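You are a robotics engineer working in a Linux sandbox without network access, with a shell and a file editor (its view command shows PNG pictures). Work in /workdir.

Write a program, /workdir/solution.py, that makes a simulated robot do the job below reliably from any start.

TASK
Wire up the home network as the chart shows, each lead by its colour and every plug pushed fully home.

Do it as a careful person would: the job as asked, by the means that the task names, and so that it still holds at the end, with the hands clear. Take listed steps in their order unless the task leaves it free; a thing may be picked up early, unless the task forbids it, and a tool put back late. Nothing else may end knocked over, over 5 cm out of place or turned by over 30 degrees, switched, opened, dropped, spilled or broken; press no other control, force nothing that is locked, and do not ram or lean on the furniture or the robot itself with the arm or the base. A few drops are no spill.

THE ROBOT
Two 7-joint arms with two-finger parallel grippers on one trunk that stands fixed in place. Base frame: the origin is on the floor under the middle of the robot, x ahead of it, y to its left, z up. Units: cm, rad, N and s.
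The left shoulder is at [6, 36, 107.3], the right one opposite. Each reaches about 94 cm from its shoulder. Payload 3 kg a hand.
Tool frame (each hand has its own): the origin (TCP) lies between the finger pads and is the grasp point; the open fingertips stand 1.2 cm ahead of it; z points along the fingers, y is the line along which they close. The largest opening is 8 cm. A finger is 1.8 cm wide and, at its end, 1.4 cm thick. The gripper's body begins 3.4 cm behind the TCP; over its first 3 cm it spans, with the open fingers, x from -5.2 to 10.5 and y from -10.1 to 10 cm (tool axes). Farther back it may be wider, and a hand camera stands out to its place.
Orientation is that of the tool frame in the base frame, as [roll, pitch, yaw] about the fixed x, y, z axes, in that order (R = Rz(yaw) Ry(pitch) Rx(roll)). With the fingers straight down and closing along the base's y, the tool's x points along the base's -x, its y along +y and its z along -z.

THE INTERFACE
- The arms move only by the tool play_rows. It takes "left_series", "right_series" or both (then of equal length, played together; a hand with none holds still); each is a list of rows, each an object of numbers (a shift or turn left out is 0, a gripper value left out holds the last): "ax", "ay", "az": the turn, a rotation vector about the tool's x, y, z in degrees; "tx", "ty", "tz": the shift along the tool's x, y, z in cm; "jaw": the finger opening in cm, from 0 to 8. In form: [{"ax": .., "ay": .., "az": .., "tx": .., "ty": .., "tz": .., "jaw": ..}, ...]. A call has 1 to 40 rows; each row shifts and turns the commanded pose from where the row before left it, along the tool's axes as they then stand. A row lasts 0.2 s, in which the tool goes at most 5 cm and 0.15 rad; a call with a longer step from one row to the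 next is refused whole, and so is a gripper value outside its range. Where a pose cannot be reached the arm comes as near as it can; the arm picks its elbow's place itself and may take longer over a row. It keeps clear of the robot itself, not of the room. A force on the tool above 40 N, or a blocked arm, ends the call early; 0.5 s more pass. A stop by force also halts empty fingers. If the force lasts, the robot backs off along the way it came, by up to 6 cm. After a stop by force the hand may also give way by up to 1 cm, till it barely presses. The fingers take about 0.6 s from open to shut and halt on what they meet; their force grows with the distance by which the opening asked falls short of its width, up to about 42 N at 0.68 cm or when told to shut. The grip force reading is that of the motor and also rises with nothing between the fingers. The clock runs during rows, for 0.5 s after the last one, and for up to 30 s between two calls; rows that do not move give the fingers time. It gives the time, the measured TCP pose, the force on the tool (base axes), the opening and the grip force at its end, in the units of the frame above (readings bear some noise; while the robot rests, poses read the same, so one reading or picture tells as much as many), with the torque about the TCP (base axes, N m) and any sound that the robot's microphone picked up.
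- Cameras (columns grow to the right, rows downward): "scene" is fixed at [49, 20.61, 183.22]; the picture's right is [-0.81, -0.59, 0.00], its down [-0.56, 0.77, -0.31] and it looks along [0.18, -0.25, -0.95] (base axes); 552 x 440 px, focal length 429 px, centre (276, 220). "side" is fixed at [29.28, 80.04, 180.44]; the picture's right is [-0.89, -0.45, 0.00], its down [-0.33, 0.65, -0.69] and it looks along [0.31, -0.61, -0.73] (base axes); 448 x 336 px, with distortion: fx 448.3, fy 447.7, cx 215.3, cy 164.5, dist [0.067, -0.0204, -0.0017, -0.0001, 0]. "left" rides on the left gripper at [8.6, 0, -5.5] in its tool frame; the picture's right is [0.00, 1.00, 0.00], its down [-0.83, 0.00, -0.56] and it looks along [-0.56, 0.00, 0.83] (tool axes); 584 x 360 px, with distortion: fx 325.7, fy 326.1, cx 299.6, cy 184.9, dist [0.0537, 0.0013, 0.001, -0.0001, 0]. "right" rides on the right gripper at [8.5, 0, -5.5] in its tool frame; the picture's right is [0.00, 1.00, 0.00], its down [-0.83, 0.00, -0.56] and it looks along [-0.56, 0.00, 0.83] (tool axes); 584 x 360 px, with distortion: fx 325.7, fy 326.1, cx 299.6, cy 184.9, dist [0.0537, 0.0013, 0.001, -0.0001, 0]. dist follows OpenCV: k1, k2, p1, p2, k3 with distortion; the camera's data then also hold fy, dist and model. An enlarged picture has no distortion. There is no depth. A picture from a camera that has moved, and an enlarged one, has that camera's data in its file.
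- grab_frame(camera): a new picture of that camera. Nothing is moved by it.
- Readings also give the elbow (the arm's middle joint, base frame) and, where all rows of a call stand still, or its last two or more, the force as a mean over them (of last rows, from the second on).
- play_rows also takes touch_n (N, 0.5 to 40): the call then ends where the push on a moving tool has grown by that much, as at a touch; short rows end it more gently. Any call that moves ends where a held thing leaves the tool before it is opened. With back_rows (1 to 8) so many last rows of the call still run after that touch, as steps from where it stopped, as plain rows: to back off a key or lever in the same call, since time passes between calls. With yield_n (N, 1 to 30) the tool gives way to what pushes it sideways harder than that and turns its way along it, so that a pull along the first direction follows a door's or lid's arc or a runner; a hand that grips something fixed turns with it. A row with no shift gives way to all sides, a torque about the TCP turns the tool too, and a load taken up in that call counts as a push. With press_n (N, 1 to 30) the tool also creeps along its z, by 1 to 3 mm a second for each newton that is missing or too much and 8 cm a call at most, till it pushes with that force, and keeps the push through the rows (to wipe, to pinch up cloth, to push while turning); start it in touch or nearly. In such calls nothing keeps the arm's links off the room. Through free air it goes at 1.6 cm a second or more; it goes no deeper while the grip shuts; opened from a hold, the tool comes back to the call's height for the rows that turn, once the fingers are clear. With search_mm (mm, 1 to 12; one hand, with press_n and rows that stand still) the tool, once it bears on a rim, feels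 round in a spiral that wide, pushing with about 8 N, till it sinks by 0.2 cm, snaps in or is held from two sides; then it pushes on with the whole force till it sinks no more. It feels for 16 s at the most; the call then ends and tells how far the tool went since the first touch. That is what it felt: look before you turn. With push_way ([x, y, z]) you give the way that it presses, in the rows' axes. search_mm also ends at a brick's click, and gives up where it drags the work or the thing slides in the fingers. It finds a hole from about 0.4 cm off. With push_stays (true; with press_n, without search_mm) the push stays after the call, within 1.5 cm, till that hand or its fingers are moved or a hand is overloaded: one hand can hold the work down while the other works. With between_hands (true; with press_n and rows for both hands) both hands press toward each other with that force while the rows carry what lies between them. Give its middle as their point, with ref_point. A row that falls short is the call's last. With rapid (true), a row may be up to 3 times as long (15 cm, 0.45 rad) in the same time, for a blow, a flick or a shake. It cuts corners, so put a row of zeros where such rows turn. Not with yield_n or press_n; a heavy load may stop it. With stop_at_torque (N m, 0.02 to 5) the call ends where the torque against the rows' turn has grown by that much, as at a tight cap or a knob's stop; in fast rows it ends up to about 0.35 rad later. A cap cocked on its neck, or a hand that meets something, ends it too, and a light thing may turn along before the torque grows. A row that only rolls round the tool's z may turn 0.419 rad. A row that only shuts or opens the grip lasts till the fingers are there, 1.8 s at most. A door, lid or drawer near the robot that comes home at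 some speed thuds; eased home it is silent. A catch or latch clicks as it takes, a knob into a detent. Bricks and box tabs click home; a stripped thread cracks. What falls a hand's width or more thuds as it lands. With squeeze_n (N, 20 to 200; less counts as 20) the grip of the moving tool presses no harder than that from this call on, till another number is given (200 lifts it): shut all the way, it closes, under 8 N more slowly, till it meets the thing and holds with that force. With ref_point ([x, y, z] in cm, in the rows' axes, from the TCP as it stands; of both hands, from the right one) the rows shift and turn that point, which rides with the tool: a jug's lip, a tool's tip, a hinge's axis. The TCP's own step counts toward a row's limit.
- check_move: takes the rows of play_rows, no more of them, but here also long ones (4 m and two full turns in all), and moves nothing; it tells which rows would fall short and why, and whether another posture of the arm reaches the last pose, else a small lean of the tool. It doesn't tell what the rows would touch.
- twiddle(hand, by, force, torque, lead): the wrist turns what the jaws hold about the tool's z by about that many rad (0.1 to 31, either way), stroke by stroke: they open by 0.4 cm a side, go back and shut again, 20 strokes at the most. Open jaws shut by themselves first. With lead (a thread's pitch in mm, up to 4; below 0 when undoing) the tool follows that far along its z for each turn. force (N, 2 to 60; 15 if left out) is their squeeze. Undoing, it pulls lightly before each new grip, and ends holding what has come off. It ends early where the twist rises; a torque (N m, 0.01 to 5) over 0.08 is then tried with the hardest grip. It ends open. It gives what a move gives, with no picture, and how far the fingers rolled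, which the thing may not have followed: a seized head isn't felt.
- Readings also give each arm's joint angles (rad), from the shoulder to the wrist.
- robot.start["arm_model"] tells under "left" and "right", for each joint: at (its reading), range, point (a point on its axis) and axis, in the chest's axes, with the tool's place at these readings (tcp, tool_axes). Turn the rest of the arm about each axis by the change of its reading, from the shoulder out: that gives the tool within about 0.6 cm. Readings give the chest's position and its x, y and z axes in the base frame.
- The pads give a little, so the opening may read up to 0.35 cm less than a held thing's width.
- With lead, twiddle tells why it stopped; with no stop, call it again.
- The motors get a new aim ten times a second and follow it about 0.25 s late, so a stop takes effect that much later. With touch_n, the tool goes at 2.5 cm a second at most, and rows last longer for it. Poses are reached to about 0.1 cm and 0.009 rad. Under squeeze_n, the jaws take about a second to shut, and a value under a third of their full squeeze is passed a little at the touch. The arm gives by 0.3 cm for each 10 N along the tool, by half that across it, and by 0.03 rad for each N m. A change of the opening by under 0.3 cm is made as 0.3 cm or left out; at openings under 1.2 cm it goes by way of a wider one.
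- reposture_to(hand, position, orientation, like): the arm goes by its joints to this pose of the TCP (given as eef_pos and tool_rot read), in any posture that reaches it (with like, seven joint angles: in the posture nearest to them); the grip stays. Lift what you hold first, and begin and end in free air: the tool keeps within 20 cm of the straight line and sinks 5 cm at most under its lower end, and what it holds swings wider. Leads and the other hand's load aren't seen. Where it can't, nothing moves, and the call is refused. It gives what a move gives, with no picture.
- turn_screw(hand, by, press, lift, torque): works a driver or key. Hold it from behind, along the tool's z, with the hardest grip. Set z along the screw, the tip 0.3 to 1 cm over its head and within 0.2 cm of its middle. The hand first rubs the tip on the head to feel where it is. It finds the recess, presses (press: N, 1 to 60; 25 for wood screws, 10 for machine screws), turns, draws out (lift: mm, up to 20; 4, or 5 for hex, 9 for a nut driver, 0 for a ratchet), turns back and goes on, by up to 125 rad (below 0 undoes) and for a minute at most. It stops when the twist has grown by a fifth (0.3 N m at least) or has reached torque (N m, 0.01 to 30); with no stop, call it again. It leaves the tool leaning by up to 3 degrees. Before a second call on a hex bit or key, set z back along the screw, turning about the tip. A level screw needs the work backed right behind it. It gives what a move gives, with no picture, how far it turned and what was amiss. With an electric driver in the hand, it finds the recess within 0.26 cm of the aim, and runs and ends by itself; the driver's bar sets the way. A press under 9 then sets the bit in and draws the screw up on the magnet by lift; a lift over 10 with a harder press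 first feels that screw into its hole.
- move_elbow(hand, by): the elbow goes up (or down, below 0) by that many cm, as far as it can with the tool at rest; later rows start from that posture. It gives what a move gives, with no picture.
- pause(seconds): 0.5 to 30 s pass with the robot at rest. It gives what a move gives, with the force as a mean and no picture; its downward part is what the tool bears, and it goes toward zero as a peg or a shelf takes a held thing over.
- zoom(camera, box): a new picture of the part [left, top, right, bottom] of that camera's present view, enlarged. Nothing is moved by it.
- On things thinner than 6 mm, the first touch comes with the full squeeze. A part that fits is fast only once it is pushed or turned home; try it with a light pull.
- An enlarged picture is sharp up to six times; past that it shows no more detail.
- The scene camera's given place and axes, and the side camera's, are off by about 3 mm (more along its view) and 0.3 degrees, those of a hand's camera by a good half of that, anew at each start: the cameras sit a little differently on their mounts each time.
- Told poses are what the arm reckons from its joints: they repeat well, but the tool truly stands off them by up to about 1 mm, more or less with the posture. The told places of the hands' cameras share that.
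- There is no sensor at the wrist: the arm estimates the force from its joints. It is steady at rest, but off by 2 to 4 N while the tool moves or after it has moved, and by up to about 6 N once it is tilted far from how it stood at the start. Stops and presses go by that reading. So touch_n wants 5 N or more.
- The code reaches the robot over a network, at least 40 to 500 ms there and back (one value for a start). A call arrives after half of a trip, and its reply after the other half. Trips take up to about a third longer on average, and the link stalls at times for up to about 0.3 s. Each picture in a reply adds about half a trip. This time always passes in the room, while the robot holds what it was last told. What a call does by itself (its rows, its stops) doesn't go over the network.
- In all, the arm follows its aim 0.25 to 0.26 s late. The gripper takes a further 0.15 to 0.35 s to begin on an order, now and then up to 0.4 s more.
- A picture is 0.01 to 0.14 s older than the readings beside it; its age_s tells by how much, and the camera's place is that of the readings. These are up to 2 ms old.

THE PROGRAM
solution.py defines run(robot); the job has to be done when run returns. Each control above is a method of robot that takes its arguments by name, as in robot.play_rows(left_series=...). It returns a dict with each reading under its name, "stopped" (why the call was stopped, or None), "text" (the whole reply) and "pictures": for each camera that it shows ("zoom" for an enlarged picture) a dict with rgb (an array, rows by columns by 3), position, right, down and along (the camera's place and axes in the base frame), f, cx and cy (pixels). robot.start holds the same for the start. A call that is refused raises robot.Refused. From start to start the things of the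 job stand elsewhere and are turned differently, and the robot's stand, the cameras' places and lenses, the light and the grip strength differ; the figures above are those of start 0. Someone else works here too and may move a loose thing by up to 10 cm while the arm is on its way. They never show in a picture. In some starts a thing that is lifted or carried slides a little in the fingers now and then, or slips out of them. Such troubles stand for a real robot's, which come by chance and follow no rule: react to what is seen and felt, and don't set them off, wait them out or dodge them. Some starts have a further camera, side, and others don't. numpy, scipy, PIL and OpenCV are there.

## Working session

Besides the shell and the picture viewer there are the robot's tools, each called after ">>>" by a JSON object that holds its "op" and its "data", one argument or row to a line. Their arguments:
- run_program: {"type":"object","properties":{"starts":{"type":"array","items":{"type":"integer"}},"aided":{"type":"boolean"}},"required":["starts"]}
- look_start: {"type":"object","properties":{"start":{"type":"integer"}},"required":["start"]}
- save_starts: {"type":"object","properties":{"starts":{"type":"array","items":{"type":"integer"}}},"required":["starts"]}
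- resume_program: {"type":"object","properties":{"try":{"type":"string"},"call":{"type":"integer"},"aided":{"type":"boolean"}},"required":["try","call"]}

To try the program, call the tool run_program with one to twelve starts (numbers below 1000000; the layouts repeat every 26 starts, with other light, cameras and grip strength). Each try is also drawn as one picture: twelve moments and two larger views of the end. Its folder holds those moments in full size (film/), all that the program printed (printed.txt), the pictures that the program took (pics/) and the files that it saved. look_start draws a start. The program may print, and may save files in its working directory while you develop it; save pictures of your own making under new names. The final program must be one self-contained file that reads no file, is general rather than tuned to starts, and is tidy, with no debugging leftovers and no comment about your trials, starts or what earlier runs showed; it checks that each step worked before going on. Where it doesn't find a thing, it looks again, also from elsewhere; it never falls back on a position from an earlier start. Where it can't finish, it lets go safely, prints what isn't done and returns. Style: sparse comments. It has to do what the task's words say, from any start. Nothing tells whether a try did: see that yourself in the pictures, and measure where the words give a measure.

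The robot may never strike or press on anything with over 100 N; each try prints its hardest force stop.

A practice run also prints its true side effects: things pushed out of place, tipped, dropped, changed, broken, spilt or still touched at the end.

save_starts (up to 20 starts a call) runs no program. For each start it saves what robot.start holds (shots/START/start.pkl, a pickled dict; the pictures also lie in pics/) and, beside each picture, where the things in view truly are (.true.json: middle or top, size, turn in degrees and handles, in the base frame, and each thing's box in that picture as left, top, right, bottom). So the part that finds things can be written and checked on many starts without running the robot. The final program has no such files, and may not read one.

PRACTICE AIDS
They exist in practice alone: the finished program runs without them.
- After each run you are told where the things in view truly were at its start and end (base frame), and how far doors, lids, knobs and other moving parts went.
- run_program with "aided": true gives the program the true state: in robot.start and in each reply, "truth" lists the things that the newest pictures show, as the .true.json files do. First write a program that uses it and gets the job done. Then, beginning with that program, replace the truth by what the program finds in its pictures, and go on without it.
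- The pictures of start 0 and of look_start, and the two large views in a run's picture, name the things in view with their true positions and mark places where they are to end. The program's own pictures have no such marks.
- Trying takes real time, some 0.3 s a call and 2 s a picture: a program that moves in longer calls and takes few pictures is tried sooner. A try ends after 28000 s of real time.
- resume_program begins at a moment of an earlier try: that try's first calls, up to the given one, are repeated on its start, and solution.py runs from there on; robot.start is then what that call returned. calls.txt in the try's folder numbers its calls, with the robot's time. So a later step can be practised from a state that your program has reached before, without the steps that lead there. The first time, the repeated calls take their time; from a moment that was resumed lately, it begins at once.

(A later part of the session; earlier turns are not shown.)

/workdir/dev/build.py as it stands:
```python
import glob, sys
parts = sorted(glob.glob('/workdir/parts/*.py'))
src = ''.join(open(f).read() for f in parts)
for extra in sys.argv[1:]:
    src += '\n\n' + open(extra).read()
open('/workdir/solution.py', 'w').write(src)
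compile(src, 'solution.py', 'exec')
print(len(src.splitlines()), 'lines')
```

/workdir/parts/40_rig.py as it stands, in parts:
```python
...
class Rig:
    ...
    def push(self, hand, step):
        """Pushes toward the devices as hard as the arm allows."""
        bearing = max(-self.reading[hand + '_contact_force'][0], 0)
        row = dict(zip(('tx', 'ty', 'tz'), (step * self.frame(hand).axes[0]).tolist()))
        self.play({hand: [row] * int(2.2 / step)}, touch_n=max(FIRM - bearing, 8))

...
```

```bash
cd /workdir && sed -n 960,1500p solution.py
```

```text
def shell(boxes, spacing):
    """Points all over the faces of boxes."""
    points = []
    for low, high in boxes:
        grid = lattice(*(np.linspace(a, b, int((b - a) / spacing) + 2) for a, b in zip(low, high))).reshape(-1, 3)
        points.append(grid[box_distance(grid, low, high) > -1e-6])
    return np.concatenate(points)


def hand_points(opening):
    return np.concatenate([shell(finger_boxes(opening), 1.5), shell(HAND_BOXES, 1.5), shell([WRIST_BOX], 3), CAMERA_CORNERS])


def tip_drop(tilt):
    """How far the fingertips reach below the TCP."""
    return 1.2 * np.cos(np.radians(tilt)) + 0.9 * np.abs(np.sin(np.radians(tilt)))


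def beyond(value, limit):
    return np.maximum(value - limit, 0)


def finger_room(poses, openings, balls, counted=True):
    """How far the balls keep from where the fingers come down, and from the gap between them."""
    offsets = balls[:, :2] - poses[:, None, :2]
    cos, sin = (f(np.radians(poses[:, 3:4])) for f in (np.cos, np.sin))
    ahead = np.abs(offsets[..., 0] * cos + offsets[..., 1] * sin - 0.15) - 1.15
    aside = np.abs(offsets[..., 1] * cos - offsets[..., 0] * sin) - openings[:, None] / 2
    counted = counted & (balls[:, 2] + balls[:, 3] > (poses[:, 2] - tip_drop(poses[:, 4]))[:, None] + 0.2)
    return [np.where(counted, np.maximum(ahead, aside - thick) - balls[:, 3], 3).min(1, initial=3) for thick in (1.4, 0)]


class Planner:
    def __init__(self, rig, scene, tried):
        self.rig, self.scene, self.tried = rig, scene, tried
        self.bench = scene.bench

    def strain(self, hand, poses):
        """The cost of holding these poses: nothing well within the arm's reach, endless beyond it."""
        wrist = poses[:, :3] - WRIST_LENGTH * hand_axes(poses)[:, :, 2] - self.rig.shoulder(hand)
        stretch = np.linalg.norm(wrist, axis=1)
        twist = SIDES[hand] * (poses[:, 3] - heading_of(wrist))
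        across = -SIDES[hand] * wrist[:, 1]
        cost = 0.01 * stretch + 0.25 * beyond(stretch, 74) + 0.06 * beyond(twist, 100) + 0.08 * beyond(across, 42)
        return np.where((stretch < 79.5) & (twist < 122) & (twist > -185), cost, np.inf)

    def crowding(self, poses, openings, margin):
        """The cost of coming near the devices and the seated plugs, and of trying the same thing again."""
        clear = np.zeros(len(poses))
        for opening in np.unique(openings):
            clear[openings == opening] = self.scene.clearance(poses[openings == opening], hand_points(opening))
        cost = np.where(clear > margin, 2.5 * beyond(margin + 0.5, clear), np.inf)
        for old in self.tried:
            cost += 2.5 * np.exp(-(((poses - old) / (1.5, 1.5, 9, 25, 25, 9)) ** 2).sum(1))
        return cost

    def seat_pose(self, port, held):
        """The hand's pose with the held plug home in the port."""
        return hand_pose(Frame(self.bench.ports[port]) @ held.inverse(), 0)

    def body_grips(self, plug, port):
        tilts, backs, gaps = lattice((-10, 0, 10, 15, 20, 25, 30), (1.9, 2.2, 2.5, 2.8), (0.7, 1.1, 1.6)).reshape(-1, 3).T
        tilts = np.minimum(tilts + plug.pitch, 31)
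        places = plug.point(-backs)
        heights = np.maximum(places[:, 2] + 0.8, tip_drop(tilts) + TIP_GAP)
        poses = np.c_[places[:, :2], heights, np.full(len(tilts), plug.heading), tilts, np.zeros(len(tilts))]
        openings = plug.shape.width + gaps
        own = self.scene.clutter([plug.colour])
        own = own[box_distance(plug.pose.into(own[:, :3]), (-8, -1.5, -3), (2, 1.5, 3)) > 0]
        balls = np.concatenate([own, self.scene.clutter(c for c in COLOURS if c != plug.colour)])
        landing, between = finger_room(poses, openings, balls)
        cameras = poses[:, None, :3] + CAMERA_CORNERS @ hand_axes(poses).transpose(0, 2, 1)
        under_camera = cKDTree(balls[:, :3]).query(cameras)[0].min(1)
        cost = (self.crowding(poses, openings, 0.4) + 5 * beyond(0.35, landing) + 12 * beyond(0.1, between)
                + 2 * beyond(1.0, under_camera) + 0.03 * np.abs(tilts - 12) + np.abs(backs - 2.1) + 2 * beyond(1.3, gaps) ** 2
                + 0.06 * beyond(abs(plug.pitch), 8) + 2 * beyond(0.5, self.bench.inland(places)))
        seats = np.array([self.seat_pose(port, hand_frame(pose).inverse() @ plug.pose) for pose in poses])
        seating = self.crowding(seats, np.full(len(seats), plug.shape.width + 1.0), 0.25)
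        grips = []
        for hand, direct in itertools.product(HANDS, (True, False)):
            total = cost + self.strain(hand, poses) + (seating + self.strain(hand, seats) if direct else DETOUR)
            best = np.argmin(total)
            grips.append(Grip(total[best], hand, poses[best], openings[best], plug.colour, port, plug, direct=direct))
        return grips

    def pinches(self, colour, strand, plug, port):
        farthest = CORD_LENGTH - (11 if self.scene.anchors(colour) else 5)
        usable = np.flatnonzero(strand.thin & (strand.behind > 0.6) & (strand.behind < farthest) & (strand.points[:, 2] < 5)
                                & (self.bench.inland(strand.points) > 0.3))
        chosen = usable[np.unique(np.round(np.log(strand.behind[usable] + 2) / 0.13), return_index=True)[1]]
        if not len(chosen):
            return []
        spots, skews, flips, tilts = lattice(np.arange(len(chosen)), (-66, -56, -45, -32, -17, 0, 17, 32, 45, 56, 66),
                                             (0, 180), (5, 15, 25)).reshape(-1, 4).T
        places, behind, ways = strand.points[chosen][spots], strand.behind[chosen][spots], strand.ways(chosen)[spots]
        heights = tip_drop(tilts) + np.where(places[:, 2] > 1.5, places[:, 2] - 1.3, 0)
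        poses = np.c_[places[:, :2], heights, wrap(heading_of(ways) + skews + flips), tilts, np.zeros(len(tilts))]
        slant = np.radians(np.abs(skews))
        openings = np.minimum((1.8 * np.sin(slant) + 1.6) / np.cos(slant), 8.0)
        own = np.c_[strand.points, np.where(strand.thin, CORD_RADIUS, 0.6)]
        balls = np.concatenate([own, self.scene.clutter(c for c in COLOURS if c != colour)])
        counted = np.ones((len(poses), len(balls)), bool)
        counted[:, :len(own)] = (np.abs(strand.behind - behind[:, None]) > 5) | (strand.behind < -0.9)
        landing, between = np.hstack([finger_room(poses[b], openings[b], balls, counted[b]) for b in batches(len(poses))])
        cost = (DETOUR + 0.22 * behind + 0.03 * np.abs(skews) + 0.12 * beyond(np.abs(skews), 45) + 0.02 * tilts + 0.004 * flips
                + 0.008 * np.abs(poses[:, 3]) + 8 * beyond(0.4, landing) + 12 * beyond(0.2, between) + 4 * np.abs(ways[:, 2])
                + 1.5 * beyond(places[:, 2], 1.0) + 5 * np.clip(self.scene.enclosure(places).max(0) + 1, 0, 1))
        hopeful = np.minimum(*(self.strain(hand, poses) for hand in HANDS)) + cost < 25
        cost[~hopeful] = np.inf
        cost[hopeful] += self.crowding(poses[hopeful], openings[hopeful], 0.4) if hopeful.any() else 0
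        grips = []
        for hand in HANDS:
            total = cost + self.strain(hand, poses)
            best = np.argmin(total)
            grips.append(Grip(total[best], hand, poses[best], openings[best], colour, port, plug, strand,
                              behind[best], flips[best], skews[best]))
        return grips

    def resting_pose(self, grip):
        """Where to let go, so that the plug comes to lie in the open and within reach of a hand that reaches its port."""
        natural = wrap(grip.plug.heading if grip.plug else grip.pose[3] + grip.flip - grip.skew)
        stiff = 1 / (1 + (grip.behind / 8) ** 2)
        xs, ys, shares = lattice(np.arange(-24, -9, 1.0), grip.pose[1] + np.arange(-24, 25, 1.5),
                                 (0.35, 0.55, 0.8)).reshape(-1, 3).T
        pointing = np.clip(natural, -110, 110) * shares
        headings = grip.pose[3] - grip.skew + stiff * (pointing - natural)
        tilt = grip.pose[4]
        poses = np.c_[xs, ys, np.full(len(xs), tip_drop(tilt) + 0.6), headings, np.full(len(xs), tilt), np.zeros(len(xs))]
        places = poses[:, :3] * (1, 1, 0)
        length = grip.behind + 2.5 if grip.strand else 0.9
        end = grip.plug.middle if grip.plug else grip.strand.points[np.argmin(grip.strand.behind)]
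        sprung = np.array([along(h) for h in pointing + 0.4 * (natural - pointing)])
        ways = unit(stiff * sprung + (1 - stiff) * unit(end * (1, 1, 0) - places + 1e-6))
        middles = places + length * ways
        balls = self.scene.clutter(c for c in COLOURS if c != grip.colour)
        gaps = cKDTree(balls[:, :2]).query(np.stack([middles - 1.2 * ways, middles + 0.5 * ways], 1)[..., :2])[0].min(1)
        later = np.c_[middles[:, :2], np.full(len(xs), 1.5), heading_of(ways), np.full(len(xs), 15), np.zeros(len(xs))]
        seat = np.r_[self.bench.ports[grip.port] + (-2.2, 0, 0.9), 0, 15, 0][None]
        travel = np.linalg.norm(places[:, :2] - grip.pose[:2], axis=1)
        depths = self.scene.enclosure(np.linspace(grip.pose[:3], places, 8))
        leaves_loop = ((depths.max(1) > 0) & (depths[:, -1] < 2.8)).any(0)
        next_grip = np.minimum(*(self.strain(hand, later) + self.strain(hand, seat) for hand in HANDS)).clip(0, 12)
        cost = (self.strain(grip.hand, poses) + next_grip
                + 1.2 * beyond(3.5, gaps) + 0.08 * travel + 0.6 * beyond(5, travel) + (12 if grip.strand else 3) * leaves_loop
                + 0.02 * np.abs(middles[:, 1] - seat[0, 1]) + 0.7 * beyond(middles[:, 0], -13)
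                + 1.0 * beyond(8, self.bench.inland(middles)) + 0.8 * beyond(7, self.bench.inland(places)) + 1.5 * shares)
        for anchor in self.scene.anchors(grip.colour):
            slack = max(CORD_LENGTH - 5 - grip.behind, np.linalg.norm(grip.pose[:3] - anchor.tail))
            cost += 2 * beyond(np.linalg.norm(places - anchor.tail, axis=1), slack)
        best = np.argsort(cost)[:60]
        best = best[np.argmin(cost[best] + self.crowding(poses[best], np.full(len(best), 3.0), 0.6))]
        under = balls[np.linalg.norm(balls[:, :2] - poses[best, :2], axis=1) < 3.2]
        return poses[best] + np.r_[0, 0, (under[:, 2] + under[:, 3] - 0.4).max(initial=0), 0, 0, 0]

    def tipping_arcs(self, plug, heading):
        """For a plug on its narrow side: the paths on which one fingertip rolls it over, the roomier first."""
        angles = np.radians(np.arange(0, 76, 15))
        aside = plug.shape.height / 2 - 0.5 * np.cos(angles) + plug.shape.width * np.sin(angles) - TIPPING_OPENING / 2
        up = 0.5 * np.sin(angles) + plug.shape.width * np.cos(angles) + tip_drop(0) - 0.12
        balls = self.scene.clutter(c for c in COLOURS if c != plug.colour)
        arcs = []
        for way in (along(heading + 90), along(heading - 90)):
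            arc = np.c_[plug.middle * (1, 1, 0) + np.outer(aside, way) + np.outer(up, UP), np.tile((heading, 0, 0), (len(up), 1))]
            if self.scene.clearance(arc, hand_points(TIPPING_OPENING)).min() > 0.5:
                arcs.append((np.linalg.norm(balls[:, :3] - plug.middle - 2 * way, axis=1).min(initial=9), arc))
        return [arc for room, arc in sorted(arcs, key=lambda pair: -pair[0]) if room > 1.5 and plug.middle[2] < 1.2]

    def passage(self, start, goal, height, load):
        """A path over the top from start to goal, at the given height or as much above it as the devices ask for."""
        tilts = [min(pose[4], 12) if abs(start[3] - goal[3]) > 50 else pose[4] for pose in (start, goal)]
        for level, draw_back in itertools.product(height + np.arange(0, 12, 2.0), (False, True)):
            back = min(start[0], -12) if draw_back else start[0]
            path = [changed(start, z=level), changed(start, x=back, z=level, tilt=tilts[0]),
                    changed(goal, z=level, tilt=tilts[1]), changed(goal, z=level)]
            poses = np.concatenate([np.linspace(a, b, 12) for a, b in zip(path, path[1:])])
            margin = min(1.0, self.scene.clearance(np.array([path[0], path[-1]]), load).min() - 0.1)
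            if self.scene.clearance(poses, load).min() > max(margin, 0.3):
                break
        return path + [goal]


# Camera stations: ahead of a middle, to either side of it, height, tilt.
SURVEY = ((-8, 27, 25, 8), (-8, 38, 15, 18), (-8, 15, 15, 18))
CHART_STATIONS = ((-25, 15, 40, 32), (-18, 20, 34, 36), (-30, 15, 45, 28))
OVERVIEW = ((-22, 15, 26, -7), (-27, 26, 24, -12), (-14, 36, 28, -14))
# Where the overview's middle goes when nothing could be found to take.
ELSEWHERE = ((0, 0, 0), (-7, 9, 0), (5, -9, 2), (3, 5, -4))
MOST_STEPS = 60


class Job:
    def __init__(self, robot):
        self.rig = Rig(robot)
        self.bench = None
        self.chart = None
        self.seated = set()
        self.setbacks = dict.fromkeys(COLOURS, 0)
        self.tried = []
        self.redone = set()

    def survey(self):
        """Finds the ports and makes the row frame the world."""
        rig = self.rig
        ahead, level = lead_area([View(picture, Frame()) for picture in rig.robot.start['pictures'].values()])
        views = []
        for shift in (0, -8, 6):
            views += rig.look_from(np.array([ahead + shift, 0, level]), SURVEY)
            ports = find_ports(views, level)
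            if ports is not None:
                break
        else:
            raise Stuck('the ports were not found')
        rig.world, ports, rig.eyes = calibrate(views, ports)
        middle = (ports[0] + ports[-1]) / 2 * Y
        chart_views = rig.look_from(middle, CHART_STATIONS[:1])
        views = rig.look_from(middle, OVERVIEW)
        self.bench = Bench(ports, views)
        self.chart = self.agreed_chart(chart_views)
        return views

    def agreed_chart(self, views):
        charts = []
        for station in CHART_STATIONS[1:] + (None,):
            charts += filter(None, (read_chart(view, self.bench) for view in views))
            for chart in charts:
                if charts.count(chart) > 1:
                    return chart
            views = self.rig.look_from(self.bench.middle, [station]) if station else []
        raise Stuck('the chart could not be read')

    def scene(self, views, loops=None):
        return Scene(views, self.bench, self.chart, self.seated, loops)

    def open_ports(self, colour):
        return [i for i, c in enumerate(self.chart) if c == colour and i not in self.seated]

    def free_ends(self, scene, colour):
        """Each loose plug of a lead with its port; the plug is None where it doesn't show."""
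        ports, plugs = self.open_ports(colour), sorted(scene.plugs(colour), key=lambda plug: -plug.middle[1])
        if len(plugs) == 1 and len(ports) == 2 and plugs[0].middle[1] < scene.cords[colour][:, 1].mean():
            ports.reverse()
        return list(zip(plugs + [None], ports))

    def covering(self, scene, colour):
        """The cost of closing this lead's loop over the loose plugs of others."""
        left, right = (self.bench.ports[i, 1] for i, c in enumerate(self.chart) if c == colour)
        places = [plug.middle for c in COLOURS if c != colour for plug in scene.plugs(c)]
        return sum(4 + 4 * beyond(x, -11) for x, y, _ in places if right - 2 < y < left + 2 and x > -17)

    def choose(self, scene):
        """The cheapest next grip. What lies near the devices goes first, since plugged leads would cover it."""
        planner = Planner(self.rig, scene, self.tried)
        ends = []
        for colour in COLOURS:
            for plug, port in self.free_ends(scene, colour) if len(scene.cords[colour]) else []:
                wait = 2.5 * self.setbacks[colour] - scene.cords[colour][:, 0].mean()
                wait += self.covering(scene, colour) - 9 if scene.anchors(colour) else 0
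                wait += 0.03 * abs(plug.middle[1] - self.bench.ports[port, 1]) - 2.5 * beyond(plug.middle[0], -7) if plug else 1.2
                ends.append((wait, colour, plug, port))
        best, least = None, np.inf
        for wait, *end in sorted(ends, key=lambda end: end[0]):
            grip = self.best_grip(planner, *end) if wait < least else None
            rank = wait + 0.3 * grip.cost + 3 * beyond(grip.cost, 9.5) if grip else np.inf
            if rank < least:
                best, least = grip, rank
        return best

    def best_grip(self, planner, colour, plug, port, strand=None):
        """The cheapest grip on that end of a lead which the arm can get to."""
        grips = planner.body_grips(plug, port) if plug and strand is None else []
        if not any(grip.direct and grip.cost < DETOUR for grip in grips):
            grips += planner.pinches(colour, strand or planner.scene.strand(colour, plug), plug, port)
        for grip in grips:
            grip.cost += 0 if grip.direct else self.setbacks[colour]
        for grip in sorted(grips, key=lambda grip: grip.cost):
            if np.isfinite(grip.cost) and self.rig.passable(grip.hand, self.route(planner, grip)):
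                return grip
        return None

    def route(self, planner, grip):
        path = [changed(grip.pose, z=14, tilt=0), changed(grip.pose, z=8), grip.pose]
        if grip.direct:
            seat = planner.seat_pose(grip.port, hand_frame(grip.pose).inverse() @ grip.plug.pose)
            path += [changed(grip.pose, z=9, tilt=10), changed(seat, x=-7, z=9, tilt=10), seat]
        return path

    def parked(self, hand):
        return np.r_[-16, self.rig.shoulder(hand)[1] + 18 * SIDES[hand], 28, 0, -10, 0]

    def close_up(self, grip, scene):
        """Two pictures from just above the grip; the hand stays over it."""
        rig, hand = self.rig, grip.hand
        aside = along(grip.pose[3] + 90)
        aside *= 7 * np.sign(aside @ (rig.shoulder(hand) - grip.pose[:3]))
        first = changed(grip.pose + np.r_[aside, 0, 0, 0], z=14, tilt=0)
        paths = {h: [first if h == hand else self.parked(h)] for h in HANDS}
        for h in HANDS:
            if rig.pose(h)[2] < 13:
                paths[h].insert(0, changed(rig.pose(h), z=14, tilt=0))
        rig.move(paths, jaws={hand: 8})
        views = [rig.look(hand)]
        rig.move({hand: [changed(grip.pose, z=14, tilt=0), changed(grip.pose, z=grip.pose[2] + 7)]})
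        return self.scene(views + [rig.look(hand)], scene.loops)

    def confirm(self, grip, scene):
        """Looks closely and plans the grip anew, since the lead may have been moved."""
        for _ in range(3):
            near = self.close_up(grip, scene)
            planner, earlier = Planner(self.rig, near, self.tried), grip
            if grip.strand:
                grip = self.best_grip(planner, grip.colour, grip.plug, grip.port, near.refreshed(grip.colour, grip.strand))
            else:
                plugs = sorted(near.plugs(grip.colour), key=lambda plug: np.linalg.norm(plug.middle - earlier.plug.middle))
                found = plugs and np.linalg.norm(plugs[0].middle - grip.plug.middle) < 6
                grip = self.best_grip(planner, grip.colour, plugs[0], grip.port) if found else None
            if grip is None:
                return None
            if grip.hand == earlier.hand and np.linalg.norm((grip.pose - earlier.pose)[:2]) < 4.5:
                return grip
        return None

    def take(self, grip, planner):
        """Closes the fingers on the lead and tells whether they hold it."""
        rig, hand, pose = self.rig, grip.hand, grip.pose
        above = changed(pose, z=pose[2] + 7)
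        aligned = abs(rig.pose(hand)[3] - pose[3]) < 20
        path = [above] if aligned else planner.passage(rig.pose(hand), above, above[2], hand_points(8))
        if not rig.move({hand: path + [changed(pose, z=pose[2] + 2.2)]}, 3.0, {hand: grip.opening}):
            return False
        on_table = pose[2] < tip_drop(pose[4]) + 0.3
        if rig.move({hand: [changed(pose, z=pose[2] + 0.4 * on_table)]}, 0.5, touch_n=8) and on_table:
            rig.move({hand: [changed(pose, z=tip_drop(pose[4]) - 0.6)]}, 0.12, touch_n=6)
        if rig.pose(hand)[2] > pose[2] + (0.6 if grip.strand is None else 0.45):
            return False
        if rig.reading['stopped']:
            rig.move({hand: [changed(pose, z=rig.pose(hand)[2] + (0.04 if grip.strand else TIP_GAP))]})
        rig.set_jaw(hand, 0)
        return self.holds(grip)

    def holds(self, grip):
        low, high = CORD_SPAN if grip.strand else grip.plug.shape.span
        return low < self.rig.width(grip.hand) < high

    def let_go(self, hand):
        """Opens the fingers a little and lifts them clear; a cord that has caught them is given slack."""
        rig = self.rig
        rig.set_jaw(hand, min(max(rig.width(hand) + 1.2, 2.2), 8))
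        for _ in range(4):
            pose = rig.pose(hand)
            clear = changed(pose - np.r_[along(pose[3]), 0, 0, 0], z=pose[2] + 3)
            if rig.move({hand: [clear, changed(clear, z=max(clear[2], 11))]}, 2.5, touch_n=SNAG):
                break
            rig.move({hand: [changed(rig.pose(hand), x=min(pose[0] + 3, -8), z=max(pose[2], 4))]}, 1.0, touch_n=SNAG)
        rig.move({hand: [changed(rig.pose(hand), z=max(rig.pose(hand)[2], 15), tilt=0)]}, 2.5)

    def draw_out(self, grip):
        """Pulls the held plug straight back if it sits in a port."""
        if not grip.strand and np.linalg.norm(self.bench.ports - grip.plug.pose.origin, axis=1).min() < 1.5:
            self.rig.move({grip.hand: [self.rig.pose(grip.hand) - np.r_[2.5 * X, 0, 0, 0]]}, 0.3)

    def lay_down(self, grip, planner):
        """Brings the held end into the open, or as far toward there as the cord goes."""
        rig, hand = self.rig, grip.hand
        start, goal = rig.pose(hand), planner.resting_pose(grip)
        balls = planner.scene.clutter(c for c in COLOURS if c != grip.colour)
        on_the_way = cKDTree(np.linspace(start[:2], goal[:2], 20)).query(balls[:, :2])[0] < 4
        height = max(tip_drop(start[4]) + (balls[on_the_way, 2] + 1.3).max(initial=1.5), start[2] + 0.5, goal[2])
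        if not rig.move({hand: planner.passage(start, goal, height, hand_points(1.5))}, 1.8, touch_n=SNAG):
            back = (start - rig.pose(hand))[:3] * (1, 1, 0)
            rig.move({hand: [rig.pose(hand) + np.r_[back * 2 / max(np.linalg.norm(back), 2), 0, 0, 0]]}, 1.0, touch_n=SNAG)

    def on_its_side(self, grip):
        """Whether the fingers have closed on the broad faces of a flat plug."""
        return not grip.strand and abs(self.rig.width(grip.hand) + 0.1 - grip.plug.shape.height) < 0.12

    def tip_over(self, grip, planner):
        """Rolls the held plug onto its broad face; where there is no room for that, it is moved first."""
        rig, hand = self.rig, grip.hand
        pose = rig.pose(hand)
        middle = pose[:3] * (1, 1, 0) + (grip.plug.middle - pose[:3]) @ along(pose[3]) * along(pose[3]) + grip.plug.middle * UP
        plug = Plug(grip.colour, grip.plug.shape, plug_pose(grip.plug.shape, middle, pose[3]))
        arcs = planner.tipping_arcs(plug, pose[3])
        if not arcs:
            return self.lay_down(grip, planner)
        arc = arcs[(self.setbacks[grip.colour] - 1) % len(arcs)]
        rig.set_jaw(hand, TIPPING_OPENING)
        if rig.move({hand: [changed(pose, z=4), changed(arc[0], z=4), changed(arc[0], z=arc[0, 2] + 0.4)]}, 1.0, touch_n=SNAG):
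            rig.move({hand: arc}, 0.25, touch_n=2 * SNAG)

    def plug_in(self, grip, planner):
        """Carries the plug to its port and pushes it home."""
        rig, hand = self.rig, grip.hand
        tool = rig.frame(hand)
        way = unit(tool.axes.T @ grip.plug.pose.axes[:, 0] * (1, 0, 1))
        held = Frame(tool.into(grip.plug.pose.origin) * (1, 0, 1), np.c_[way, Y, np.cross(way, Y)])
        seat = planner.seat_pose(grip.port, held)
        nose = grip.plug.shape.nose
        load = np.concatenate([hand_points(1.5), held.out(shell([((-3, -0.7, -0.6), (nose, 0.7, 0.6))], 1.5))])
        before = changed(seat, x=seat[0] - nose - 2.5)
        self.draw_out(grip)
        may_snag = (planner.scene.enclosure(planner.scene.cords[grip.colour]) > -1).any()
        guard = {'touch_n': SNAG} if may_snag else {}
        if not rig.move({hand: planner.passage(rig.pose(hand), before, 8.0, load)}, 2.5, **guard):
            return False
        clicks = rig.clicks
        for search, step in ((4, 0.06), (8, 0.15)):
            if not self.holds(grip):
                break
            rig.move({hand: [changed(seat, x=seat[0] - nose - 0.6)]}, 0.5, touch_n=8)
            rig.play({hand: [{}] * 5}, press_n=28, search_mm=search, push_way=rig.frame(hand).axes[0].tolist())
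            if rig.clicks <= clicks and rig.pose(hand)[0] > seat[0] - nose + 0.2 and self.holds(grip):
                rig.push(hand, step)
            if rig.clicks > clicks:
                return True
            rig.move({hand: [changed(rig.pose(hand), x=before[0]), before]}, 1.0)
        return False

    def step(self, grip, scene):
        """Takes one end of a lead and plugs it in, or else leaves it lying better."""
        colour = grip.colour
        self.setbacks[colour] += 1
        planned, grip = grip, self.confirm(grip, scene)
        if grip is None:
            self.tried.append(planned.pose)
            return
        planner = Planner(self.rig, scene, self.tried)
        if not self.take(grip, planner):
            if self.on_its_side(grip):
                self.tip_over(grip, planner)
        elif grip.direct and self.plug_in(grip, planner):
            self.seated.add(grip.port)
            self.setbacks[colour] = 0
        elif self.rig.width(grip.hand) > 0.1:
            self.lay_down(grip, planner)
        if grip.port not in self.seated:
            self.tried.append(grip.pose)
        self.let_go(grip.hand)

    def make_room(self, scene):
        """Unplugs the finished lead that hangs nearest to a loose plug; it is plugged in again once that is out of the way."""
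        ends = [plug.middle for colour in COLOURS for plug in scene.plugs(colour)]
        ports = [port for port in self.seated - self.redone if not self.open_ports(self.chart[port])]
        if not ends or not ports:
            return
        port = min(ports, key=lambda port: np.linalg.norm(ends - scene.seated[port].tail, axis=1).min())
        self.redone.add(port)
        planner = Planner(self.rig, Scene(scene.views, self.bench, self.chart, self.seated - {port}), self.tried)
        grip = min(planner.body_grips(scene.seated[port], port), key=lambda grip: grip.cost)
        if np.isfinite(grip.cost):
            self.seated.remove(port)
            self.close_up(grip, scene)
            if self.take(grip, planner):
                self.draw_out(grip)
                self.lay_down(grip, planner)
            self.let_go(grip.hand)

    def review(self, views):
        """Forgets plugs that have come out, and marks suspect ones to be redone till the sounds add up."""
        rig, scene = self.rig, self.scene(views)
        self.seated -= set(filter(scene.shows_hole, self.seated))
        while rig.clicks < len(self.seated) and self.seated - self.redone:
            suspect = min(self.seated - self.redone,
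                          key=lambda port: (scene.shows_cord(port), abs(self.bench.ports[port, 1] - rig.popped_at[1])))
            self.seated.remove(suspect)
            self.redone.add(suspect)
        return scene if self.seated == set(scene.seated) else self.scene(views)

    def mend_postures(self):
        for hand in filter(self.rig.awkward, HANDS):
            self.rig.move({h: [self.parked(h)] for h in HANDS})
            self.rig.reposture(hand, self.parked(hand))

    def overview(self, shift):
        rig = self.rig
        raised = {hand: [changed(rig.pose(hand), z=max(rig.pose(hand)[2], 22), tilt=0)] for hand in HANDS}
        rig.move(raised, jaws=dict.fromkeys(HANDS, 8))
        self.mend_postures()
        return rig.look_from(self.bench.middle + shift, OVERVIEW)

    def carry_out(self):
        views, poor_rounds = self.survey(), 0
        for _ in range(MOST_STEPS):
            scene = self.review(views)
            if len(self.seated) == len(PORT_KINDS):
                return
            self.mend_postures()
            grip = self.choose(scene)
            poor_rounds = 0 if grip and grip.cost < DESPERATE else poor_rounds + 1
            if poor_rounds > 12 and not grip:
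                raise Stuck('no way was found to take hold of the remaining leads')
            if poor_rounds > 1 and poor_rounds % len(ELSEWHERE) == 1:
                self.make_room(scene)
            elif grip:
                self.step(grip, scene)
            views = self.overview(ELSEWHERE[poor_rounds % len(ELSEWHERE)])
        raise Stuck('too many attempts failed')

    def give_up(self, trouble):
        """Says what is left, sets down whatever is held and takes the hands away."""
        print(f'Not done, because {trouble}. Ports still to be plugged, counted from the left:',
              ', '.join(str(port + 1) for port in range(len(PORT_KINDS)) if port not in self.seated))
        for hand in HANDS:
            if self.bench and self.rig.pose(hand)[2] < 13:
                if self.rig.width(hand) < 2:
                    self.rig.move({hand: [changed(self.rig.pose(hand), z=2)]}, 0.5, touch_n=6)
                self.let_go(hand)


def run(robot):
    job = Job(robot)
    try:
        job.carry_out()
    except (Stuck, robot.Refused) as trouble:
        job.give_up(trouble)
```

```bash
cd /workdir && sed -i 's/"""Pushes toward the devices as hard as the arm allows."""/"""Pushes toward the devices till the force is FIRM."""/' parts/40_rig.py && python3 dev/build.py && grep -n "till the force" solution.py && python3 -c "import solution; print('import ok')" && python3 -m pyflakes solution.py 2>/dev/null; rm -rf __pycache__; cp solution.py dev/solution_final_v1.py; md5sum solution.py
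```

```text
1473 lines
903:        """Pushes toward the devices till the force is FIRM."""
import ok
c64afc894bb2e6c3547906d6ed201319  solution.py
```

>>> {"op": "run_program", "data": {
  "starts": [106,117,125,126,131,135,138,141,146,154],
  "aided": false
}}

```text
start 106: the program ran to its end; ended at 976 s after 641 calls; force stops 0; side effects: none; picture: runs/024_start106/film.png
truly, at the start (base frame, cm): red lead middle [72.7, 23.6, 74.3]; red plug middle [73.2, 42.8, 74.6], turned 2.0 degrees; red plug middle [74.7, 4.5, 74.6], turned -178.0 degrees; black lead middle [58.4, 22.4, 74.4]; black plug middle [58.6, 41.9, 74.6], turned 10.0 degrees; black plug middle [65.3, 4.3, 74.6], turned -170.0 degrees; yellow lead middle [62.6, 12.1, 74.3]; yellow plug middle [67.3, 30.9, 74.6], turned -9.0 degrees; yellow plug middle [61.4, -7.2, 74.6], turned 171.0 degrees; blue lead middle [72.9, -32.6, 74.3]; blue plug middle [71.0, -13.3, 74.6], turned 12.0 degrees; blue plug middle [78.7, -51.1, 74.6], turned -169.0 degrees; green lead middle [65.3, -27.2, 74.3]; green plug middle [65.4, -7.5, 74.6], turned 11.0 degrees; green plug middle [73.0, -45.3, 74.6], turned -169.0 degrees
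truly, at the end (base frame, cm): red lead middle [66.8, 24.0, 76.3]; red plug middle [76.6, 32.3, 78.2], turned -91.0 degrees; red plug middle [76.6, 16.7, 78.2], turned -90.0 degrees; black lead middle [67.0, 13.7, 76.1]; black plug middle [76.6, 26.6, 78.2], turned -88.0 degrees; black plug middle [76.6, 1.4, 78.2], turned -92.0 degrees; yellow lead middle [66.7, 3.6, 76.1]; yellow plug middle [76.8, 10.3, 78.2], turned -91.0 degrees; yellow plug middle [76.8, -3.9, 78.2], turned -90.0 degrees; blue lead middle [66.7, -17.2, 76.1]; blue plug middle [76.8, -9.1, 78.2], turned -89.0 degrees; blue plug middle [76.8, -25.5, 78.2], turned -90.0 degrees; green lead middle [66.6, -27.1, 76.1]; green plug middle [76.8, -14.4, 78.2], turned -88.0 degrees; green plug middle [76.8, -39.5, 78.2], turned -91.0 degrees

start 117: the program ran to its end; ended at 751 s after 507 calls; force stops 0; side effects: none; picture: runs/024_start117/film.png
truly, at the start (base frame, cm): red lead middle [62.9, 12.1, 74.3]; red plug middle [64.9, 31.0, 74.6], turned 0.0 degrees; red plug middle [63.7, -6.9, 74.6], turned 179.0 degrees; black lead middle [67.4, 16.3, 74.3]; black plug middle [69.9, 35.5, 74.6], turned 9.0 degrees; black plug middle [71.2, -2.8, 74.6], turned -179.0 degrees; yellow lead middle [73.2, 10.0, 74.3]; yellow plug middle [74.3, 29.3, 74.6], turned 2.0 degrees; yellow plug middle [75.5, -9.2, 74.6], turned -178.0 degrees; blue lead middle [59.5, -21.3, 74.3]; blue plug middle [55.7, -2.3, 74.6], turned 17.0 degrees; blue plug middle [67.2, -39.1, 74.6], turned -163.0 degrees; green lead middle [72.4, -28.0, 74.3]; green plug middle [67.5, -9.0, 74.6], turned 1.0 degrees; green plug middle [68.4, -47.5, 74.6], turned -179.0 degrees
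truly, at the end (base frame, cm): red lead middle [66.8, 24.5, 76.3]; red plug middle [76.6, 32.3, 78.2], turned -90.0 degrees; red plug middle [76.6, 16.7, 78.3], turned -90.0 degrees; black lead middle [67.1, 14.0, 76.0]; black plug middle [76.6, 26.7, 78.2], turned -90.0 degrees; black plug middle [76.6, 1.4, 78.2], turned -92.0 degrees; yellow lead middle [66.6, 3.2, 76.1]; yellow plug middle [76.8, 10.3, 78.2], turned -90.0 degrees; yellow plug middle [76.8, -3.9, 78.2], turned -91.0 degrees; blue lead middle [66.7, -17.4, 76.1]; blue plug middle [76.8, -9.1, 78.2], turned -89.0 degrees; blue plug middle [76.8, -25.5, 78.2], turned -90.0 degrees; green lead middle [70.7, -28.1, 75.9]; green plug middle [76.8, -14.3, 78.2], turned -90.0 degrees; green plug middle [76.8, -39.5, 78.2], turned -90.0 degrees

start 125: the program ran to its end; ended at 605 s after 395 calls; force stops 0; side effects: none; picture: runs/024_start125/film.png
truly, at the start (base frame, cm): red lead middle [70.5, 31.9, 74.3]; red plug middle [71.6, 51.0, 74.6], turned 0.0 degrees; red plug middle [71.9, 12.8, 74.6], turned -180.0 degrees; black lead middle [65.5, 17.6, 74.3]; black plug middle [62.1, 36.8, 74.6], turned -2.0 degrees; black plug middle [60.4, -1.4, 74.6], turned 177.0 degrees; yellow lead middle [61.5, 27.4, 74.3]; yellow plug middle [67.0, 46.0, 74.6], turned -11.0 degrees; yellow plug middle [59.6, 8.1, 74.6], turned 169.0 degrees; blue lead middle [75.3, -23.6, 74.3]; blue plug middle [71.1, -4.3, 74.6], turned 18.0 degrees; blue plug middle [82.9, -41.0, 74.6], turned -162.0 degrees; green lead middle [60.7, -18.2, 74.3]; green plug middle [66.5, 0.6, 74.6], turned -5.0 degrees; green plug middle [62.9, -37.8, 74.6], turned 175.0 degrees
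truly, at the end (base frame, cm): red lead middle [67.3, 36.6, 76.4]; red plug middle [76.6, 42.3, 78.2], turned -91.0 degrees; red plug middle [76.6, 26.7, 78.2], turned -90.0 degrees; black lead middle [67.2, 23.5, 76.5]; black plug middle [76.6, 36.7, 78.3], turned -90.0 degrees; black plug middle [76.6, 11.3, 78.2], turned -89.0 degrees; yellow lead middle [66.8, 13.7, 76.0]; yellow plug middle [76.8, 20.3, 78.2], turned -90.0 degrees; yellow plug middle [76.8, 6.1, 78.2], turned -90.0 degrees; blue lead middle [67.2, -8.3, 76.2]; blue plug middle [76.8, 0.9, 78.2], turned -90.0 degrees; blue plug middle [76.8, -15.5, 78.2], turned -91.0 degrees; green lead middle [66.7, -16.9, 76.2]; green plug middle [76.8, -4.3, 78.3], turned -90.0 degrees; green plug middle [76.8, -29.5, 78.2], turned -90.0 degrees

start 126: the program ran to its end; ended at 654 s after 412 calls; force stops 0; side effects: none; picture: runs/024_start126/film.png
truly, at the start (base frame, cm): red lead middle [71.5, 16.7, 74.3]; red plug middle [70.0, 35.8, 74.6], turned 7.0 degrees; red plug middle [75.3, -2.2, 74.6], turned -172.0 degrees; black lead middle [65.4, 9.7, 74.4]; black plug middle [75.4, 25.6, 74.6], turned -23.0 degrees; black plug middle [64.1, -9.0, 74.6], turned 166.0 degrees; yellow lead middle [56.7, 12.5, 74.3]; yellow plug middle [57.4, 31.8, 74.6], turned 3.0 degrees; yellow plug middle [59.4, -6.8, 74.6], turned -177.0 degrees; blue lead middle [61.4, -18.5, 74.7]; blue plug middle [58.0, 0.5, 74.6], turned 15.0 degrees; blue plug middle [68.2, -36.7, 74.6], turned -165.0 degrees; green lead middle [62.2, -33.5, 74.3]; green plug middle [67.7, -14.6, 74.6], turned -5.0 degrees; green plug middle [64.5, -53.1, 74.6], turned 175.0 degrees
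truly, at the end (base frame, cm): red lead middle [66.8, 24.7, 76.1]; red plug middle [76.6, 32.3, 78.2], turned -90.0 degrees; red plug middle [76.6, 16.7, 78.1], turned -90.0 degrees; black lead middle [67.0, 14.1, 76.3]; black plug middle [76.6, 26.7, 78.2], turned -90.0 degrees; black plug middle [76.6, 1.4, 78.2], turned -91.0 degrees; yellow lead middle [66.6, 3.8, 76.3]; yellow plug middle [76.7, 10.3, 78.3], turned -90.0 degrees; yellow plug middle [76.8, -3.9, 78.2], turned -90.0 degrees; blue lead middle [66.7, -17.1, 76.5]; blue plug middle [76.8, -9.1, 78.2], turned -90.0 degrees; blue plug middle [76.7, -25.4, 78.1], turned -91.0 degrees; green lead middle [66.7, -27.0, 76.1]; green plug middle [76.8, -14.3, 78.2], turned -89.0 degrees; green plug middle [76.8, -39.5, 78.2], turned -90.0 degrees

start 131: the program ran to its end; ended at 982 s after 596 calls; force stops 0; side effects: none; picture: runs/024_start131/film.png
truly, at the start (base frame, cm): red lead middle [66.8, 10.5, 74.3]; red plug middle [70.6, 29.3, 74.6], turned -8.0 degrees; red plug middle [65.6, -8.6, 74.6], turned 172.0 degrees; black lead middle [59.3, 19.3, 74.3]; black plug middle [64.3, 38.1, 74.6], turned -5.0 degrees; black plug middle [61.5, 0.0, 74.6], turned 176.0 degrees; yellow lead middle [58.5, 13.5, 74.4]; yellow plug middle [65.7, 31.3, 74.6], turned -18.0 degrees; yellow plug middle [55.6, -5.5, 74.6], turned 165.0 degrees; blue lead middle [69.8, -21.0, 74.3]; blue plug middle [68.6, -1.6, 74.6], turned 9.0 degrees; blue plug middle [74.9, -39.7, 74.6], turned -171.0 degrees; green lead middle [62.5, -34.8, 74.3]; green plug middle [62.0, -15.1, 74.6], turned 13.0 degrees; green plug middle [70.8, -52.7, 74.6], turned -167.0 degrees
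truly, at the end (base frame, cm): red lead middle [67.6, 21.9, 76.5]; red plug middle [76.6, 32.3, 78.2], turned -89.0 degrees; red plug middle [76.6, 16.7, 78.2], turned -88.0 degrees; black lead middle [67.0, 14.1, 76.5]; black plug middle [76.6, 26.7, 78.3], turned -90.0 degrees; black plug middle [76.6, 1.4, 78.2], turned -92.0 degrees; yellow lead middle [67.9, 6.4, 77.1]; yellow plug middle [76.7, 10.4, 78.2], turned -92.0 degrees; yellow plug middle [76.8, -3.8, 78.2], turned -90.0 degrees; blue lead middle [66.8, -17.6, 76.2]; blue plug middle [76.8, -9.1, 78.2], turned -90.0 degrees; blue plug middle [76.8, -25.5, 78.2], turned -90.0 degrees; green lead middle [66.7, -26.9, 76.1]; green plug middle [76.8, -14.3, 78.2], turned -90.0 degrees; green plug middle [76.8, -39.5, 78.2], turned -90.0 degrees

start 135: the program ran to its end; ended at 903 s after 468 calls; force stops 0; side effects: none; picture: runs/024_start135/film.png
truly, at the start (base frame, cm): red lead middle [72.2, 12.9, 74.3]; red plug middle [72.8, 32.1, 74.6], turned 2.0 degrees; red plug middle [74.1, -6.2, 74.6], turned -178.0 degrees; black lead middle [52.3, 12.1, 74.2]; black plug middle [56.2, 31.2, 74.6], turned -1.0 degrees; black plug middle [55.5, -7.0, 74.6], turned 179.0 degrees; yellow lead middle [66.2, 13.7, 74.3]; yellow plug middle [66.9, 33.1, 74.6], turned 3.0 degrees; yellow plug middle [69.0, -5.5, 74.6], turned -177.0 degrees; blue lead middle [67.6, -32.7, 74.3]; blue plug middle [70.8, -13.6, 74.6], turned -4.0 degrees; blue plug middle [68.3, -52.1, 74.6], turned 176.0 degrees; green lead middle [61.1, -40.3, 74.3]; green plug middle [63.7, -20.8, 74.6], turned 4.0 degrees; green plug middle [66.4, -59.3, 74.6], turned -176.0 degrees
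truly, at the end (base frame, cm): red lead middle [66.9, 18.9, 76.2]; red plug middle [76.6, 27.3, 78.2], turned -89.0 degrees; red plug middle [76.6, 11.7, 78.3], turned -89.0 degrees; black lead middle [67.0, 8.8, 76.6]; black plug middle [76.6, 21.7, 78.3], turned -90.0 degrees; black plug middle [76.6, -3.7, 78.2], turned -90.0 degrees; yellow lead middle [69.3, 2.8, 77.3]; yellow plug middle [76.8, 5.4, 78.2], turned -92.0 degrees; yellow plug middle [76.8, -8.9, 78.2], turned -91.0 degrees; blue lead middle [66.7, -21.7, 76.2]; blue plug middle [76.8, -14.1, 78.2], turned -90.0 degrees; blue plug middle [76.8, -30.5, 78.2], turned -90.0 degrees; green lead middle [66.7, -32.0, 76.0]; green plug middle [76.8, -19.3, 78.2], turned -89.0 degrees; green plug middle [76.8, -44.5, 78.2], turned -91.0 degrees

start 138: the program ran to its end; ended at 620 s after 361 calls; force stops 0; side effects: none; picture: runs/024_start138/film.png
truly, at the start (base frame, cm): red lead middle [71.2, 20.7, 74.3]; red plug middle [72.8, 39.8, 74.6], turned -1.0 degrees; red plug middle [72.2, 1.6, 74.6], turned 179.0 degrees; black lead middle [59.5, 20.1, 74.3]; black plug middle [64.0, 39.0, 74.6], turned -3.0 degrees; black plug middle [62.1, 0.8, 74.6], turned 177.0 degrees; yellow lead middle [66.1, 23.0, 74.3]; yellow plug middle [68.6, 42.2, 74.6], turned -2.0 degrees; yellow plug middle [67.0, 3.6, 74.6], turned 178.0 degrees; blue lead middle [72.4, -34.4, 74.3]; blue plug middle [74.4, -15.1, 74.6], turned 0.0 degrees; blue plug middle [74.5, -53.7, 74.6], turned -180.0 degrees; green lead middle [54.2, -27.3, 74.3]; green plug middle [58.0, -8.0, 74.6], turned 1.0 degrees; green plug middle [58.4, -46.6, 74.6], turned -179.0 degrees
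truly, at the end (base frame, cm): red lead middle [70.4, 19.7, 77.5]; red plug middle [76.6, 32.2, 78.2], turned -88.0 degrees; red plug middle [76.6, 16.6, 78.2], turned -88.0 degrees; black lead middle [67.0, 14.0, 76.6]; black plug middle [76.6, 26.7, 78.2], turned -89.0 degrees; black plug middle [76.6, 1.2, 78.3], turned -88.0 degrees; yellow lead middle [66.7, 3.4, 76.1]; yellow plug middle [76.8, 10.3, 78.2], turned -91.0 degrees; yellow plug middle [76.8, -3.9, 78.2], turned -91.0 degrees; blue lead middle [66.8, -17.3, 76.1]; blue plug middle [76.8, -9.1, 78.2], turned -90.0 degrees; blue plug middle [76.8, -25.5, 78.2], turned -90.0 degrees; green lead middle [66.7, -26.9, 76.2]; green plug middle [76.8, -14.3, 78.3], turned -90.0 degrees; green plug middle [76.8, -39.5, 78.2], turned -91.0 degrees

start 141: the program ran to its end; ended at 782 s after 441 calls; force stops 0; side effects: none; picture: runs/024_start141/film.png
truly, at the start (base frame, cm): red lead middle [70.0, 11.5, 74.3]; red plug middle [74.7, 30.1, 74.6], turned -10.0 degrees; red plug middle [67.9, -7.6, 74.6], turned 170.0 degrees; black lead middle [50.8, 4.9, 74.1]; black plug middle [53.9, 24.0, 74.6], turned 1.0 degrees; black plug middle [54.7, -14.2, 74.6], turned -179.0 degrees; yellow lead middle [70.9, 22.3, 74.4]; yellow plug middle [78.7, 40.0, 74.6], turned -18.0 degrees; yellow plug middle [66.7, 3.4, 74.6], turned 162.0 degrees; blue lead middle [75.0, -38.3, 74.3]; blue plug middle [71.8, -18.8, 74.6], turned 16.0 degrees; blue plug middle [82.1, -56.0, 74.6], turned -164.0 degrees; green lead middle [56.1, -22.1, 74.3]; green plug middle [57.9, -2.3, 74.6], turned 5.0 degrees; green plug middle [61.5, -40.7, 74.6], turned -175.0 degrees
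truly, at the end (base frame, cm): red lead middle [66.8, 19.6, 76.2]; red plug middle [76.6, 27.3, 78.2], turned -90.0 degrees; red plug middle [76.6, 11.7, 78.2], turned -90.0 degrees; black lead middle [67.0, 9.1, 76.5]; black plug middle [76.6, 21.7, 78.2], turned -90.0 degrees; black plug middle [76.6, -3.7, 78.2], turned -90.0 degrees; yellow lead middle [66.7, -1.6, 76.2]; yellow plug middle [76.8, 5.3, 78.2], turned -89.0 degrees; yellow plug middle [76.8, -8.9, 78.2], turned -90.0 degrees; blue lead middle [67.3, -23.4, 76.1]; blue plug middle [76.8, -14.1, 78.2], turned -90.0 degrees; blue plug middle [76.8, -30.5, 78.2], turned -90.0 degrees; green lead middle [66.7, -32.4, 76.2]; green plug middle [76.8, -19.3, 78.2], turned -90.0 degrees; green plug middle [76.8, -44.5, 78.2], turned -91.0 degrees

start 146: the program ran to its end; ended at 946 s after 510 calls; force stops 0; side effects: none; picture: runs/024_start146/film.png
truly, at the start (base frame, cm): red lead middle [72.9, 22.2, 74.3]; red plug middle [76.7, 41.0, 74.6], turned -7.0 degrees; red plug middle [71.7, 3.1, 74.6], turned 172.0 degrees; black lead middle [55.4, 19.2, 74.4]; black plug middle [54.3, 38.9, 74.6], turned 13.0 degrees; black plug middle [62.4, 0.9, 74.6], turned -170.0 degrees; yellow lead middle [60.1, 18.2, 74.3]; yellow plug middle [67.4, 36.2, 74.6], turned -16.0 degrees; yellow plug middle [55.6, -0.6, 74.6], turned 159.0 degrees; blue lead middle [72.8, -29.1, 74.3]; blue plug middle [74.7, -9.7, 74.6], turned 0.0 degrees; blue plug middle [74.8, -48.3, 74.6], turned -180.0 degrees; green lead middle [59.8, -30.6, 74.3]; green plug middle [66.5, -12.0, 74.6], turned -8.0 degrees; green plug middle [61.1, -50.2, 74.6], turned 172.0 degrees
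truly, at the end (base frame, cm): red lead middle [70.2, 19.8, 77.5]; red plug middle [76.6, 32.3, 78.2], turned -89.0 degrees; red plug middle [76.6, 16.6, 78.2], turned -88.0 degrees; black lead middle [67.0, 14.2, 76.5]; black plug middle [76.6, 26.7, 78.2], turned -89.0 degrees; black plug middle [76.6, 1.3, 78.2], turned -90.0 degrees; yellow lead middle [66.7, 3.7, 76.0]; yellow plug middle [76.8, 10.3, 78.2], turned -91.0 degrees; yellow plug middle [76.8, -3.9, 78.2], turned -90.0 degrees; blue lead middle [66.7, -17.4, 76.2]; blue plug middle [76.8, -9.1, 78.2], turned -90.0 degrees; blue plug middle [76.8, -25.5, 78.2], turned -90.0 degrees; green lead middle [66.6, -27.0, 76.1]; green plug middle [76.8, -14.4, 78.2], turned -88.0 degrees; green plug middle [76.8, -39.5, 78.2], turned -91.0 degrees

start 154: the program ran to its end; ended at 827 s after 487 calls; force stops 0; side effects: none; picture: runs/024_start154/film.png
truly, at the start (base frame, cm): red lead middle [70.7, 11.1, 74.3]; red plug middle [70.4, 30.2, 74.6], turned 5.0 degrees; red plug middle [73.6, -7.9, 74.6], turned -175.0 degrees; black lead middle [58.7, 8.6, 74.3]; black plug middle [61.0, 27.9, 74.6], turned 4.0 degrees; black plug middle [63.5, -10.3, 74.6], turned -176.0 degrees; yellow lead middle [66.6, 19.0, 74.3]; yellow plug middle [68.0, 38.4, 74.6], turned 1.0 degrees; yellow plug middle [68.7, -0.2, 74.6], turned -179.0 degrees; blue lead middle [67.3, -33.4, 74.3]; blue plug middle [69.6, -14.1, 74.6], turned -1.0 degrees; blue plug middle [69.1, -52.7, 74.6], turned 179.0 degrees; green lead middle [62.4, -42.0, 74.7]; green plug middle [61.0, -22.3, 74.6], turned 15.0 degrees; green plug middle [71.1, -59.6, 74.6], turned -165.0 degrees
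truly, at the end (base frame, cm): red lead middle [66.9, 19.2, 76.2]; red plug middle [76.6, 27.3, 78.2], turned -90.0 degrees; red plug middle [76.6, 11.7, 78.2], turned -90.0 degrees; black lead middle [67.0, 8.4, 76.9]; black plug middle [76.6, 21.7, 78.2], turned -89.0 degrees; black plug middle [76.6, -3.7, 78.3], turned -90.0 degrees; yellow lead middle [67.8, 1.5, 76.9]; yellow plug middle [76.8, 5.3, 78.2], turned -90.0 degrees; yellow plug middle [76.8, -8.8, 78.2], turned -91.0 degrees; blue lead middle [66.7, -22.2, 76.2]; blue plug middle [76.8, -14.1, 78.2], turned -90.0 degrees; blue plug middle [76.8, -30.5, 78.2], turned -90.0 degrees; green lead middle [68.1, -34.2, 78.9]; green plug middle [76.8, -19.3, 78.2], turned -88.0 degrees; green plug middle [76.8, -44.4, 78.2], turned -91.0 degrees
```

```bash
cd /workdir; for d in runs/024_*; do echo "== $d: $(ls $d | tr '\n' ' ') printed: [$(cat $d/printed.txt 2>/dev/null | head -5)]"; done; head -30 runs/024_start106/calls.txt | cut -c1-260
```

```text
== runs/024_start106: calls.txt film film.png pics printed.txt solution.py  printed: []
== runs/024_start117: calls.txt film film.png pics printed.txt solution.py  printed: []
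== runs/024_start125: calls.txt film film.png pics printed.txt solution.py  printed: []
== runs/024_start126: calls.txt film film.png pics printed.txt solution.py  printed: []
== runs/024_start131: calls.txt film film.png pics printed.txt solution.py  printed: []
== runs/024_start135: calls.txt film film.png pics printed.txt solution.py  printed: []
== runs/024_start138: calls.txt film film.png pics printed.txt solution.py  printed: []
== runs/024_start141: calls.txt film film.png pics printed.txt solution.py  printed: []
== runs/024_start146: calls.txt film film.png pics printed.txt solution.py  printed: []
== runs/024_start154: calls.txt film film.png pics printed.txt solution.py  printed: []
1 2.4 s play_rows
2 2.5 s grab_frame
3 2.7 s grab_frame
4 4.4 s play_rows
5 4.5 s grab_frame
6 4.7 s grab_frame
7 6.8 s play_rows
8 6.9 s grab_frame
9 7.1 s grab_frame
10 14.8 s play_rows
11 14.9 s grab_frame
12 15.1 s grab_frame
13 18.0 s play_rows
14 18.1 s grab_frame
15 18.2 s grab_frame
16 20.1 s play_rows
17 20.2 s grab_frame
18 20.4 s grab_frame
19 22.3 s play_rows
20 22.4 s grab_frame
21 22.6 s grab_frame
22 26.1 s check_move
23 29.1 s play_rows
24 29.1 s grab_frame
25 31.0 s play_rows
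26 31.1 s grab_frame
27 33.5 s play_rows
28 36.7 s play_rows
29 36.8 s grab_frame
30 36.9 s grab_frame
```

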